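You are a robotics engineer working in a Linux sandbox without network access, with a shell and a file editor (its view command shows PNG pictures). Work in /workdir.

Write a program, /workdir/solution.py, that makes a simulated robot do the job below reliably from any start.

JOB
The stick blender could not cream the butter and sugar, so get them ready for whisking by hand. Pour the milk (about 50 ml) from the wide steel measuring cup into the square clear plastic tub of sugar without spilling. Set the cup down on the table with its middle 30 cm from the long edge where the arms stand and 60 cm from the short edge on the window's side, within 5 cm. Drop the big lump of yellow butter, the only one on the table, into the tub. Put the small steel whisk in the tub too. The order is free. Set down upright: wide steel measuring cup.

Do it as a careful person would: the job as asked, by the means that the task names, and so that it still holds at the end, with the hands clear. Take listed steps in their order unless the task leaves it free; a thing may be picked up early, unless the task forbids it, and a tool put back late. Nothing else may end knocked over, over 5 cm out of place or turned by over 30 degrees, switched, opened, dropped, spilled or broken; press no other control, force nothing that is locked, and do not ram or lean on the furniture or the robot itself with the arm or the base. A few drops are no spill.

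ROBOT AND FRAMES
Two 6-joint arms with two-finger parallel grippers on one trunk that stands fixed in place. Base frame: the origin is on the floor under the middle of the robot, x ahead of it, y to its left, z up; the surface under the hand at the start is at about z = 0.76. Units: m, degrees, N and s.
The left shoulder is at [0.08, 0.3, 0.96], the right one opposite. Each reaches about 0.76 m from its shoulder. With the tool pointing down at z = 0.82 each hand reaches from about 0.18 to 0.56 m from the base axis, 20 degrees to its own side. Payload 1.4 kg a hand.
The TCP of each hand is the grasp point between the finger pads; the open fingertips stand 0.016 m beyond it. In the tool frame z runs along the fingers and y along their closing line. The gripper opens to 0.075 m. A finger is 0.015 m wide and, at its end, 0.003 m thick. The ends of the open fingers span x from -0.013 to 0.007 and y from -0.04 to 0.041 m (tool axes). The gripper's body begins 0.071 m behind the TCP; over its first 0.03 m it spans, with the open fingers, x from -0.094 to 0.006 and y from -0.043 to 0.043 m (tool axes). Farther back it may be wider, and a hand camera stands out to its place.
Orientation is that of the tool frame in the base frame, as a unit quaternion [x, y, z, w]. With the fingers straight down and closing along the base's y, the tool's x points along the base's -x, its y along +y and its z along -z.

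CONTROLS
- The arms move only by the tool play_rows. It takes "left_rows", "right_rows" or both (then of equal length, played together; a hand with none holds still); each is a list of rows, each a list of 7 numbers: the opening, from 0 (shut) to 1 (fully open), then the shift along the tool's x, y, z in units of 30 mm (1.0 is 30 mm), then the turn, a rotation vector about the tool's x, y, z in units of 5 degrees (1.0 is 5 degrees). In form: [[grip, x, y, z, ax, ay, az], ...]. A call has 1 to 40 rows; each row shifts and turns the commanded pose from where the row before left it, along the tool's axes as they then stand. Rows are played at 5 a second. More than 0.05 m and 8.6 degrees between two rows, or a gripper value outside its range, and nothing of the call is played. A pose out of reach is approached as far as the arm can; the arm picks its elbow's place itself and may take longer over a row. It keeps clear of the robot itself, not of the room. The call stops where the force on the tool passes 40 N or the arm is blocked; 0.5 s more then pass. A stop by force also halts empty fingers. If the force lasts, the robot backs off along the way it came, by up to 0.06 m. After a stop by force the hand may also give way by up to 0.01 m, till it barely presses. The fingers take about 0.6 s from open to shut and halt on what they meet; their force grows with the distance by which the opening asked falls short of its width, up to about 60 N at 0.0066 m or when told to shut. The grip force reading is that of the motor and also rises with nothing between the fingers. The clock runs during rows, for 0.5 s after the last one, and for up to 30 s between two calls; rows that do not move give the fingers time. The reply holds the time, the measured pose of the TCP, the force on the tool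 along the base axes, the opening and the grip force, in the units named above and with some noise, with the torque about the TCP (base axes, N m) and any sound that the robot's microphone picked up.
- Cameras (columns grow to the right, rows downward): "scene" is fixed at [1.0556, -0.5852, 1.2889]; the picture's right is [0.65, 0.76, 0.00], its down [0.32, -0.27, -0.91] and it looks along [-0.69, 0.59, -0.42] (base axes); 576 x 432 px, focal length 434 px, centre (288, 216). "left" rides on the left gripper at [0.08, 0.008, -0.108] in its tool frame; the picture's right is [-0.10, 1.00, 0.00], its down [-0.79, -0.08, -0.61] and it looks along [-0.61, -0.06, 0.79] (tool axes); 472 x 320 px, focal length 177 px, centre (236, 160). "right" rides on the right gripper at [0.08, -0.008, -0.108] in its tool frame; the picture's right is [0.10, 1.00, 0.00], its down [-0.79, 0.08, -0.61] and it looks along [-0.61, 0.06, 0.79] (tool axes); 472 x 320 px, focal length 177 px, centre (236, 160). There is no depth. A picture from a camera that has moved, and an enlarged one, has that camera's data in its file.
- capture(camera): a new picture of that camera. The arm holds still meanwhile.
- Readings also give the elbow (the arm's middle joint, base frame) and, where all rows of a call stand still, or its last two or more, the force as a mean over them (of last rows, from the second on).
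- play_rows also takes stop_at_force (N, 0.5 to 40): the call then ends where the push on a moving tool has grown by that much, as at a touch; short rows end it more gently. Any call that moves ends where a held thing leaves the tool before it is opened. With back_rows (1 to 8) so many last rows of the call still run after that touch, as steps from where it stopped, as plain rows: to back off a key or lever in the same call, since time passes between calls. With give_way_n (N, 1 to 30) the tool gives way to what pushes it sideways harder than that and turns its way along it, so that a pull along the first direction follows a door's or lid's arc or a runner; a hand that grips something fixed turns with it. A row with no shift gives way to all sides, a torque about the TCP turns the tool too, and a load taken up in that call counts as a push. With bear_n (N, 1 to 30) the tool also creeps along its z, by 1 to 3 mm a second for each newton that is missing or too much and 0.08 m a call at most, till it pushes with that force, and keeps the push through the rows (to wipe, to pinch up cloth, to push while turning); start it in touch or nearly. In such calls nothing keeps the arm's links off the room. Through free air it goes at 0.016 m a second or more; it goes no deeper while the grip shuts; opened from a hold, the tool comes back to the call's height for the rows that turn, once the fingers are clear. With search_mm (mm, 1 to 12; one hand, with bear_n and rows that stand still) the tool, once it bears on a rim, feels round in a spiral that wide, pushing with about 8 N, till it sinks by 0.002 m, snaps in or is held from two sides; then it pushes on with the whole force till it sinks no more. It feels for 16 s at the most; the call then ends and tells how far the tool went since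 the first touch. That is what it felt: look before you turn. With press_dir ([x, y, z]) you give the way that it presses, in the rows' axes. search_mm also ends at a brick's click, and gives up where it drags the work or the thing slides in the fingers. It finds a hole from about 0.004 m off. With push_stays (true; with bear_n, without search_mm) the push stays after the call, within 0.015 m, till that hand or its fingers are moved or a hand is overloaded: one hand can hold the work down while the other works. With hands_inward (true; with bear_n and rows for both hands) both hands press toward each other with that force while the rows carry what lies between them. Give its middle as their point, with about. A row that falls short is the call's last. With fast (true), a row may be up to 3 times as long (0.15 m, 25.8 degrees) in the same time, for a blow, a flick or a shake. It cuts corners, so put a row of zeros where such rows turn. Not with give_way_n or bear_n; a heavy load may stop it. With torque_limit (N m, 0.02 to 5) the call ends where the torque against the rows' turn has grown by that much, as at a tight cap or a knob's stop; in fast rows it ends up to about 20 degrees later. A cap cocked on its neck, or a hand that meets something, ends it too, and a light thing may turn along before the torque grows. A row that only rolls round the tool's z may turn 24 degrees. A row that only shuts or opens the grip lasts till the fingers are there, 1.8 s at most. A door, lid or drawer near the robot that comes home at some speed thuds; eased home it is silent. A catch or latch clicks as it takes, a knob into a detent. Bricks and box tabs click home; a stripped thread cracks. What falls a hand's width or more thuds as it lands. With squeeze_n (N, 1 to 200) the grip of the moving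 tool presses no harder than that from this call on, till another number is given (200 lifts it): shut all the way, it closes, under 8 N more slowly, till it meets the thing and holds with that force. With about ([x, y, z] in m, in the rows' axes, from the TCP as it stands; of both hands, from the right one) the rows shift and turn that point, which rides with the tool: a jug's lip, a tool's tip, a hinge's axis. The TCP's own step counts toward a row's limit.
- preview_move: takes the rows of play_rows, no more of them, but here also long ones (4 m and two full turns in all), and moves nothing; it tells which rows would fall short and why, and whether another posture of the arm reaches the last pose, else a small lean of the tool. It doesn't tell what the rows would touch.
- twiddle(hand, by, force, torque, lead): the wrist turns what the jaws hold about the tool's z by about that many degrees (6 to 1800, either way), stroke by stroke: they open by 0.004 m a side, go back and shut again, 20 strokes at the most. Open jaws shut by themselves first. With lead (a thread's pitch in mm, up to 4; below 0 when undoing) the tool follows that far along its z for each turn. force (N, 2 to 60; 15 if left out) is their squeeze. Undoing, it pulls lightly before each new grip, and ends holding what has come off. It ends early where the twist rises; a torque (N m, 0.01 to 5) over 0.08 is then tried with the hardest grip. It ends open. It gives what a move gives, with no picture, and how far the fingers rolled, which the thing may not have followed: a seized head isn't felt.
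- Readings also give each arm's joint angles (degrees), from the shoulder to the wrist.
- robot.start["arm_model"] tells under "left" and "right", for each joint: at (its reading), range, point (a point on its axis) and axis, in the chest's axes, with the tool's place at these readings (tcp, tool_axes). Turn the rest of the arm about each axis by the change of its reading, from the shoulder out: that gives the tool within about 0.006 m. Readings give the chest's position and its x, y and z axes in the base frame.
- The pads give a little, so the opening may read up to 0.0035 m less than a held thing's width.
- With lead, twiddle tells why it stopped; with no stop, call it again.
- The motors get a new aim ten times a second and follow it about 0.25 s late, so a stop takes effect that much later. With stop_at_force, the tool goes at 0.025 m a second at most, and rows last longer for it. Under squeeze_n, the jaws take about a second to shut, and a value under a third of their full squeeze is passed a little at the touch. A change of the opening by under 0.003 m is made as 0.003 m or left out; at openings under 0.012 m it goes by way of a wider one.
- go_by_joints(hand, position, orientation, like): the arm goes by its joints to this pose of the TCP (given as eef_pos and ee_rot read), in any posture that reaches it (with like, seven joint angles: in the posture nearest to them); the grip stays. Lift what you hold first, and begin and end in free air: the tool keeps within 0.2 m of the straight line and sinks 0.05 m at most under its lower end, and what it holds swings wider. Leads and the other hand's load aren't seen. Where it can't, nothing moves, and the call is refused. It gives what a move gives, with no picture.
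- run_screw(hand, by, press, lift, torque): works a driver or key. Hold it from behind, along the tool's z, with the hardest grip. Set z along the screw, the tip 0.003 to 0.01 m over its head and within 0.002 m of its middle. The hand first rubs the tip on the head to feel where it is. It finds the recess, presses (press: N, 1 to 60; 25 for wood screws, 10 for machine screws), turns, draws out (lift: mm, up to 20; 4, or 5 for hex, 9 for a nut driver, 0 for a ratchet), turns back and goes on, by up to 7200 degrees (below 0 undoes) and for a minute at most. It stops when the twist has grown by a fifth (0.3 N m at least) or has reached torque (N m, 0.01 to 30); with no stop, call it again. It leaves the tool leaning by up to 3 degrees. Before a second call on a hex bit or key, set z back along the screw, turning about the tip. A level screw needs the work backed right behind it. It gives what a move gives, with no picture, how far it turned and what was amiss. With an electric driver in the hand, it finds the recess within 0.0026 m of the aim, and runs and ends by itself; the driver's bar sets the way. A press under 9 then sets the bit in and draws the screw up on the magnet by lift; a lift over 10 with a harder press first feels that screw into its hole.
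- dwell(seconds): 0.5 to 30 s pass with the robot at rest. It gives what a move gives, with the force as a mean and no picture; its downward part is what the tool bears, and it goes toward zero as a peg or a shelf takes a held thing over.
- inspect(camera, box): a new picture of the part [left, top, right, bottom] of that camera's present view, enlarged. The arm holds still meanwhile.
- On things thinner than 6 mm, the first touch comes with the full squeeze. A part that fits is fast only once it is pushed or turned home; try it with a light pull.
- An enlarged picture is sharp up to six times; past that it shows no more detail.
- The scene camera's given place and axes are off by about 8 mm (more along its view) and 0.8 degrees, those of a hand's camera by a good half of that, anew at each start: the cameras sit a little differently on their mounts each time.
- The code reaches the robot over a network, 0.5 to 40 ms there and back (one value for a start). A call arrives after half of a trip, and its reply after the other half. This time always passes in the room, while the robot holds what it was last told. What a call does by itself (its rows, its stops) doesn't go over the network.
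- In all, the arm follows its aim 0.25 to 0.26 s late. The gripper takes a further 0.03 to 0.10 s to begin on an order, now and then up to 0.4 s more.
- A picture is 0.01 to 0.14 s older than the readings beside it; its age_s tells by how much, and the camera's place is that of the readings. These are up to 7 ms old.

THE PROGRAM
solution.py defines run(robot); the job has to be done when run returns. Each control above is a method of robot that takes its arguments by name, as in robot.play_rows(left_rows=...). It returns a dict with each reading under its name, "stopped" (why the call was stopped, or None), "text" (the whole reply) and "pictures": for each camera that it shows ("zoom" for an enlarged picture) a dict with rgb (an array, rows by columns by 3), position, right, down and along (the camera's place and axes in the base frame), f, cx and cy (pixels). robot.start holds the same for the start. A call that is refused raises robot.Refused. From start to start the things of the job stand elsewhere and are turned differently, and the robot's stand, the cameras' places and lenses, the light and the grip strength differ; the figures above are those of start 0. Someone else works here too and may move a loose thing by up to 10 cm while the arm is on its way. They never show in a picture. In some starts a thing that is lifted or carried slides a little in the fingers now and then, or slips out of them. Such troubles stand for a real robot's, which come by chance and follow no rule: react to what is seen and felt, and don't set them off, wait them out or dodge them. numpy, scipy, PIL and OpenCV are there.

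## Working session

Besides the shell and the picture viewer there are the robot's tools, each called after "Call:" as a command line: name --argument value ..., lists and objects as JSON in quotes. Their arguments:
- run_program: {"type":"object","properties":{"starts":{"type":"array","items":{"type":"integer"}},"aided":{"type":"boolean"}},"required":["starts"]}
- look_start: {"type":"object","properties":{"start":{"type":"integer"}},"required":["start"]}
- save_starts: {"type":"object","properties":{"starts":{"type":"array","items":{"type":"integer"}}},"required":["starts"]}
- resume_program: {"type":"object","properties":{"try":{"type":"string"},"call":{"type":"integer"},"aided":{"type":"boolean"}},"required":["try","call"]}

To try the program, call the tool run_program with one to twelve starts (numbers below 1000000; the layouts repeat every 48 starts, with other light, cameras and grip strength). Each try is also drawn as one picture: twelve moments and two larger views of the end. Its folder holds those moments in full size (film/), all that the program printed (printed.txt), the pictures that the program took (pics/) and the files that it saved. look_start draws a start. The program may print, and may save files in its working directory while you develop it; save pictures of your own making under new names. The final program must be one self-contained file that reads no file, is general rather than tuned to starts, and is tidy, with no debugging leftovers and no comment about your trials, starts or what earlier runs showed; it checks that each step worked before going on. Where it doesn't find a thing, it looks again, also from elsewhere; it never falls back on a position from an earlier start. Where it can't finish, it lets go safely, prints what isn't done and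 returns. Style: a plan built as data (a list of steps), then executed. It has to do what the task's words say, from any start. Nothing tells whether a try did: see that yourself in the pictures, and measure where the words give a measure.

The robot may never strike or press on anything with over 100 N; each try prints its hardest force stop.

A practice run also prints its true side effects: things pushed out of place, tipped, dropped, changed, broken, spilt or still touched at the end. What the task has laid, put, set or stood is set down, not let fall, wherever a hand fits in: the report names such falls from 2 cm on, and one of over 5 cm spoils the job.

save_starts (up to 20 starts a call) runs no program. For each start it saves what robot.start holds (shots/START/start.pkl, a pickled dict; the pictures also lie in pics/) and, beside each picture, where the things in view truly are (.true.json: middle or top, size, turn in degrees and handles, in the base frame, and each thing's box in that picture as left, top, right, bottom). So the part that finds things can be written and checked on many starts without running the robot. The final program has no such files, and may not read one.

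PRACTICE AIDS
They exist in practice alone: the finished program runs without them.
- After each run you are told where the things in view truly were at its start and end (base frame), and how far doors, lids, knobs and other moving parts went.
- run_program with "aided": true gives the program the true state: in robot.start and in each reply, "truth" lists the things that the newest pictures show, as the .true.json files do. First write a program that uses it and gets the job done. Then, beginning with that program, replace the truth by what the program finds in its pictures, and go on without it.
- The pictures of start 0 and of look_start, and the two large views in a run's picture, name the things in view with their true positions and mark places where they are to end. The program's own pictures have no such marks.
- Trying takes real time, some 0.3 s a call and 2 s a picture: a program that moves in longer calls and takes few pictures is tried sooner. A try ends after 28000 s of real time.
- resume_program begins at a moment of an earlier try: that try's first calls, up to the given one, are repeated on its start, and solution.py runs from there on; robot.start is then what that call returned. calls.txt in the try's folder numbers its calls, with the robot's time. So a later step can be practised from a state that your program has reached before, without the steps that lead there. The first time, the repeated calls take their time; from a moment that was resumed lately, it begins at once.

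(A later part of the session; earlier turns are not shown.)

```bash
cd /workdir && cat dev/logger.py dev/lib.py dev/tplan.py dev/show.py dev/calls.py dev/ed.py; cat dev/reg.py | head -40
```

```text
# ======== dev logger
import pickle,sys,time,traceback
np.set_printoptions(precision=1,suppress=True,linewidth=200)
NAMES={'butter piece':'butter','clear plastic tub':'tub','wide steel measuring cup':'cup','small steel whisk':'whisk'}
def true_pose(k,t):
    p=on_table(*t['centre'][:2],t['yaw']+{'cup':-90,'butter':90}.get(k,0))
    return p@shift(x=-0.021) if k=='cup' else p
def _tag():
    f=sys._getframe(2);out=[];name=''
    while f:
        if isinstance(f.f_locals.get('self'),Job) and f.f_code.co_name not in('go','look_for_all'):
            out.append(f.f_code.co_name);name=name or (f.f_locals.get('name') if isinstance(f.f_locals.get('name'),str) else '')
        f=f.f_back
    return ' '.join([out[0] if out else '',name or '-',*out[1:]])
class Log:
    def __init__(s,robot): s.r=robot;s.start=robot.start;s.Refused=robot.Refused;s.L=[('start',{},robot.start)];s.T={};s.corner=None;s.t=0;s.note(robot.start,'');s.E=[]
    def note(s,o,tag):
        s.t=o.get('time',s.t)
        for t in o.get('truth',[]):
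            k=NAMES.get(t['name'])
            if t['name']=='sponge' and s.corner is None: s.corner=np.array(t['centre'][:2])+[-0.12,1.25]
            if k:
                if k in s.T and np.linalg.norm(np.subtract(t['centre'],s.T[k]['centre']))>0.004 and not(LOG_JOB and LOG_JOB[0].held and LOG_JOB[0].held.name==k): s.p('TRUE',tag[:22],k,s.T[k]['centre'],'->',t['centre'],t['yaw'],t['tilt'])
                s.T[k]=t
    def p(s,*a): open('dev.txt','a').write(' '.join(map(str,(len(s.L),f't{s.t:.0f}',*a)))+'\n')
    def err(s,k,pose):
        if k not in s.T: return ''
        T=true_pose(k,s.T[k]);return np.r_[(place_of(pose)-place_of(T))*1000,wrap(yaw_of(pose)-yaw_of(T),LOOKS[k][0].period)].round().astype(int)
    def __getattr__(s,n):
        def f(**k):
            tag=_tag()
            try: o=getattr(s.r,n)(**k)
            except s.Refused as e: s.p('REFUSED',n,tag,e);raise
            s.L.append((n,dict(k,tag=tag),o));s.note(o,tag)
            if o.get('stopped'): s.p('STOP',tag,k.get('stop_at_force'),o['stopped'][:60])
            for x in o:
                if 'heard' in x or 'reach' in x: s.p('!!',tag,x,o[x])
            return o
        return f
LOG_JOB=[];_run=run
def run(robot):
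    r=Log(robot);t0=time.process_time()
    def after(cls,n,g):
        f=getattr(cls,n)
        def w(me,*a,**k):
            if cls is Job and not LOG_JOB: LOG_JOB.append(me)
            v=f(me,*a,**k);g(me,v,*a);return v
        setattr(cls,n,w)
        for i,st in enumerate(PLAN): PLAN[i]=st._replace(check=w if st.check is f else st.check,actions=[(w,*a[1:]) if a[0] is f else a for a in st.actions])
    def held(j,t):
        if j.held and j.held.name in r.T:
            n=j.held.name;c={'cup':(0.021,0,0.049),'butter':(0,0,0.028),'whisk':(0,0,0.023)}[n]
            r.p(t,n,'true-believed',((np.array(r.T[n]['centre'])-apply(j.held.hand.tool@inverse(j.held.pose),[c])[0])*1000).round(),'from tub',((np.array(r.T[n]['centre'])-r.T['tub']['centre']-[0,0,.071])*1000).round(),'tilt',r.T[n]['tilt'])
    after(Eyes,'sight',lambda e,v,c,view,n,ar,rad:r.p('  sight',c,n,*((f'{v.score:.2f}',r.err(n,v.pose),'g',r.err(n,grounded(v))[:2]) if v else ['-'])))
    after(Job,'find',lambda j,v,names:r.p('FOUND',*[f'{n} {r.err(n,j.room.things[n]) if n in j.room.things else None}' for n in names]))
    for n in('survey','measure_corner'): after(Job,n,lambda j,v:r.p('GOAL',j.room.goal.round(3).tolist(),'err',None if r.corner is None else ((j.room.goal-r.corner-[.3,-.6])*1000).round()))
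    after(Job,'look_at',lambda j,v,h,n,hold:r.p('look_at',n,h.side,hold.pose[:3,2].round(1),hold.pose[:3,0].round(1),'ok' if v else 'AGAIN'))
    after(Job,'close_in',lambda j,v,h,n,hold,seen,tr:r.p('close_in',n,tr,*(['GONE'] if v is None else ['step',((place_of(v)-place_of(seen.pose))*1000).round(),'err',r.err(n,v)])))
    after(Job,'grasp',lambda j,v,h,n,hold,th:r.p('grasp',n,'ok' if v else 'FAILED',h.width,*(['off',((inverse(hold.pose)@j.held.pose)[:3,3]*1000).round()] if v else [])))
    after(Job,'lower',lambda j,v,tool,b:r.p('lower',j.held.name,'tool-target',((place_of(j.held.hand.tool)-place_of(tool))*1000).round()))
    after(Job,'follow_tub',lambda j,v:(v and r.p('TUB MOVED',r.err('tub',j.room.things['tub']))))
    after(Job,'require_tub_in_place',lambda j,v:held(j,'at tub'))
    after(Job,'choose',lambda j,v,use:r.p('choose',use,round(float(USES[use](j.room,j.held.hand.side,j.held.pose)[0]),2)))
    after(Job,'sugar_whiteness',lambda j,v:r.p('white',{k:round(float(x),2) for k,x in v.items()}))
    for n in('butter_is_in_tub','milk_is_in_tub','cup_is_at_goal','whisk_is_in_tub'): after(Job,n,lambda j,v,n=n:r.p('CHECK',n,v))
    try: _run(r)
    except Exception: traceback.print_exc(file=sys.stdout)
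    finally:
        if r.T:
            T=r.T;c=np.array(T['tub']['centre'])
            r.p('END cup-goal',((np.array(T['cup']['centre'][:2])-r.corner-[.3,-.6])*1000).round(),'axis',((place_of(true_pose('cup',T['cup']))[:2]-r.corner-[.3,-.6])*1000).round(),'tilt',T['cup']['tilt'],'butter',((T['butter']['centre']-c)*1000).round(),'whisk',((T['whisk']['centre']-c)*1000).round())
        r.p('cpu',round(time.process_time()-t0))
        pickle.dump(r.L,open('log.pkl','wb'))
import pickle,sys,glob,re,cv2,numpy as np
sys.path.insert(0,'/workdir/dev')
from mont import mont
np.set_printoptions(precision=1,suppress=True,linewidth=200)
for _f in sorted(glob.glob('/workdir/src/[a-e]*.py')): exec(compile(open(_f).read(),_f,'exec'))
NAMES={'butter piece':'butter','clear plastic tub':'tub','wide steel measuring cup':'cup','small steel whisk':'whisk'}
def true_pose(k,t):
    p=on_table(*t['centre'][:2],t['yaw']+{'cup':-90,'butter':90}.get(k,0))
    return p@shift(x=-0.021) if k=='cup' else p
def walk(run):
    "yields (index,name,kwargs,reply,state) with state: T truth, tool/width/joints per side, corner"
    L=pickle.load(open(run+'/log.pkl','rb'));S={'T':{},'tool':{},'width':{},'joints':{},'corner':None}
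    for i,(n,k,o) in enumerate(L):
        for t in o.get('truth',[]):
            if t['name']=='sponge' and S['corner'] is None: S['corner']=np.array(t['centre'][:2])+[-0.12,1.25]
            if t['name'] in NAMES: S['T']={**S['T'],NAMES[t['name']]:t}
        for s in SIDES:
            if s+'_eef_pos' in o:
                P=shift(*o[s+'_eef_pos']);P[:3,:3]=Rotation.from_quat(o[s+'_ee_rot']).as_matrix()
                S['tool']={**S['tool'],s:P};S['width']={**S['width'],s:o[s+'_width']}
        yield i,n,k,o,dict(S)
RUNS=['runs/006_start0']+sorted(glob.glob('runs/007_*'))
def view_of(k,o,S):
    p=list(o['pictures'].values())[0];c=k['camera']
    return View(p,gripper_covers(S['tool'][c],S['width'][c]) if c!='scene' else ())
def draw(v,name,pose,im=None,z=1):
    if im is None: im=cv2.resize((v.rgb[...,::-1]*(0.6+0.4*v.free[...,None])).astype('u1'),None,fx=z,fy=z,interpolation=cv2.INTER_CUBIC)
    if pose is None: return im
    eye=apply(inverse(pose),[v.eye])
    for p in LOOKS[name][0].parts(eye):
        uv=v.project(apply(pose,p.points).reshape(-1,3))[0]
        col=(0,255,0) if p.cue=='edge' else (255,0,0) if p.weight>0 else (0,0,255)
        for u in uv: cv2.circle(im,tuple(np.clip((u+0.5)*z,-999,9999).astype(int).tolist()),1,col,-1)
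    return im
def perr(name,pose,t):
    T=true_pose(name,t);return np.r_[(place_of(pose)-place_of(T))*1000,wrap(yaw_of(pose)-yaw_of(T),LOOKS[name][0].period)]
def true_views(runs=None,qmin=0.55):
    for run in runs or RUNS:
        C=pickle.load(open(run+'/cams.pkl','rb'))
        for i,n,k,o,S in walk(run):
            j=i-(n=='inspect')
            if n in('capture','inspect') and j in C and C[j][2]>qmin:
                v=view_of(k,o,S);R,t,q=C[j];v.camera=shift(*t);v.camera[:3,:3]=R;v.eye=np.array(t);yield run,i,n,k,v,S
def crop(v,name,pose,size=300,rad=None,marks=True):
    rad=rad or {'cup':.075,'butter':.05,'whisk':.14,'tub':.12}[name]
    c=apply(pose,[{'cup':(0.015,0,.04),'butter':(0,0,.028),'whisk':(0,0,.01),'tub':(0,0,.08)}[name]])[0];u,z=v.project(c);s=size/2/(v.focal*rad/max(z,.05))
    M=np.array([[s,0,size/2-s*u[0]],[0,s,size/2-s*u[1]]]);im=cv2.warpAffine((v.rgb[...,::-1]*(0.6+0.4*v.free[...,None])).astype('u1'),M,(size,size),flags=cv2.INTER_CUBIC)
    if marks:
      for p in LOOKS[name][0].parts(apply(inverse(pose),[v.eye])):
        if p.along is None and marks<2: continue
        for w in v.project(apply(pose,p.points).reshape(-1,3))[0]: cv2.circle(im,tuple(np.clip(M@np.r_[w,1],-999,9999).round().astype(int).tolist()),1,(0,255,0) if p.along is not None else (255,0,0) if p.weight>0 else (0,0,255),-1)
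    return im
import sys,time,json
sys.path.insert(0,'dev')
from reg import truth,corner
exec(open('src/a_geometry.py').read()+open('src/c_planning.py').read())
def world(s):
    T=truth(s);c=corner(T);r=Room();r.edge=c[0];r.goal=c[:2]+[0.3,-0.6]
    g=lambda n,dy:on_table(*T[n]['centre'][:2],T[n]['yaw']+dy)
    r.things=dict(cup=g('wide steel measuring cup',-90)@shift(x=-0.021),tub=g('clear plastic tub',0),butter=g('butter piece',90),whisk=g('small steel whisk',0))
    return r
def desc(r,n,g):
    z=g.hold.pose[:3,2];e=grasp_ease(r,g.side,n,r.things[n][None],g.hold)[0]
    return f"{g.side[0]} lean{np.degrees(np.arcsin(z[0])):.0f}/{np.degrees(np.arcsin(z[1])):.0f} cam{'+' if g.hold.pose[0,0]>0 else '-'} {'' if g.hold.serves else 'BODY '}e{e:.1f}"
if __name__=='__main__':
  for s in range(36):
    r=world(s);o=f'{s:2d}';t=time.time()
    for n,u in [('butter',['drop']),('cup',['pour','stand']),('whisk',['insert'])]:
        o+=f' | {n[0]}:'
        try:
            for i in range(3):
                g=plan_grip(r,n,u);o+=' '+desc(r,n,g)
                if g.relay is None: o+=' u'+','.join(f'{USES[k](r,g.side,g.hold.pose)[0]:.1f}' for k in u)
                if g.relay is None and n=='cup':
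                    e,h,l=best_pour(r,g.side,g.hold.pose);P=pour_poses(r.things['tub'],h,l,0);level_way(r,n,g.side,g.hold.pose,r.things[n],P,0.03);level_way(r,n,g.side,g.hold.pose,P,best_stand(r,g.side,g.hold.pose)[1],0.03);o+=f' lip{l:.0f}'
                if g.relay is None: break
                o+=f' R({g.relay[0,3]:.2f},{g.relay[1,3]:.2f},{yaw_of(g.relay):.0f})';level_way(r,n,g.side,g.hold.pose,r.things[n],g.relay,0.02);r.things[n]=g.relay
        except Trouble as e: o+=' FAIL '+str(e)
        if n=='cup': r.things[n]=on_table(*r.goal,160)
        else: del r.things[n]
    print(o,f'{time.time()-t:.0f}s',flush=True)
import sys,pickle,cv2,re
from mont import mont
L=pickle.load(open(sys.argv[1]+'/log.pkl','rb'));pat=sys.argv[2];cols=int(sys.argv[3]) if len(sys.argv)>3 else 4;W=int(sys.argv[4]) if len(sys.argv)>4 else 400
ims=[];lab=[]
for i,(n,k,o) in enumerate(L):
    if n in('capture','inspect'):
        t=f"{i} {n[0]} {k['camera']} {k.get('tag','')}"
        if re.search(pat,t):
            im=list(o['pictures'].values())[0]['rgb'][...,::-1];ims.append(cv2.resize(im,(W,W*im.shape[0]//im.shape[1]),interpolation=cv2.INTER_AREA));lab.append(t)
mont(ims,cols,'v/a.png',lab)
from lib import *
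a,b=int(sys.argv[2]),int(sys.argv[3])
for i,n,k,o,S in walk(sys.argv[1]):
    if a<=i<=b and n=='play_rows':
        s='left' if 'left_rows' in k else 'right';T=S['tool'][s]
        print(i,k['tag'][:30],s,len(k[s+'_rows']),(place_of(T)*1000).round(),'z',(T[:3,2]*100).round(),'q',np.round(o[s+'_joint angles']),'F',o[s+'_contact_force'],o['left_width' if s=='left' else 'right_width'],[(x,o[x]) for x in o if 'reach' in x])
def edit(p,*pairs):
    s=open(p).read()
    for a,b in pairs:
        assert s.count(a)==1,(p,a,s.count(a))
        s=s.replace(a,b)
    open(p,'w').write(s)
def swap(p,a,b,new):
    s=open(p).read();i=s.index(a);j=s.index(b,i);open(p,'w').write(s[:i]+new+s[j:])
import pickle,cv2,numpy as np,json,sys,os
sys.path.insert(0,'/workdir/dev')
from mont import mont
from scipy.spatial.transform import Rotation as Rot
from scipy.ndimage import map_coordinates
def rot(v): return Rot.from_rotvec(v).as_matrix()
def camR(p): return Rot.from_matrix(np.stack([p['right'],p['down'],p['along']],1)).as_matrix()
def truth(s):
    s%=48;T={}
    for c in ['scene','left','right']:
        for t in json.load(open(f'/workdir/shots/{s}/pics/000_{c}.true.json'))['things']: T.setdefault(t['name'],t)
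    return T
def corner(T):
    if 'sponge' in T: c=T['sponge']['centre'];return np.array([c[0]-0.12,c[1]+1.25,0.76])
    c=T['baking table']['top'];return np.array([c[0]-0.49,c[1]+0.66,0.76])
RES=0.001;X0,Y0=0.0,-1.34;NX,NY=600,1340
def grid(c,res=RES):
    xs=np.arange(X0,X0+NX*RES-1e-9,res);ys=np.arange(Y0,Y0+NY*RES-1e-9,res)
    return np.stack(list(np.meshgrid(xs,ys,indexing='ij'))+[np.zeros((len(xs),len(ys)))],-1)+c
def wood(rgb):
    f=cv2.GaussianBlur(rgb.astype('f4'),(0,0),1.0)+1
    r,g,b=f[...,0],f[...,1],f[...,2]
    h=(g-b)/(r-b+1e-3)
    m=(r-b>0.17*r)&(h>0.1)&(h<0.6)&(r>70)&(r<254)
    return cv2.erode(m.astype('u1'),np.ones((5,5),'u1'))>0
def rectify(p,R,t,c,res=RES):
    X=(grid(c,res)-t)@R;z=np.maximum(X[...,2],1e-3)
    u=(p['cx']+p['f']*X[...,0]/z-0.5).astype('f4');v=(p['cy']+p['f']*X[...,1]/z-0.5).astype('f4')
    g=np.log(p['rgb'][...,:2].astype('f4').mean(-1)+5)
    im=cv2.remap(g,u,v,1);m=cv2.remap(wood(p['rgb']).astype('f4'),u,v,1)>0.99
    d=np.linalg.norm(X,axis=-1);foot=z*d/p['f']/(t[2]-0.76)
    return im,m,foot
def band(im,m,s1,s2):
    m=m.astype('f4');B=lambda a,s:cv2.GaussianBlur(a,(0,0),s)
    return B(im*m,s1)/(B(m,s1)+1e-4)-B(im*m,s2)/(B(m,s2)+1e-4)
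def register(p,c,M,W,R=None,t=None,levels=((0.008,1.2,5),(0.004,1,5),(0.002,1,6)),prior=1.0):
    R0,t0=camR(p),np.array(p['position'],float)
    if R is None: R,t=R0,t0
    for res,s1,s2 in levels:
        k=int(round(res/RES));Ms=cv2.GaussianBlur(M,(0,0),k*0.4)[::k,::k];Ws=W[::k,::k]
```

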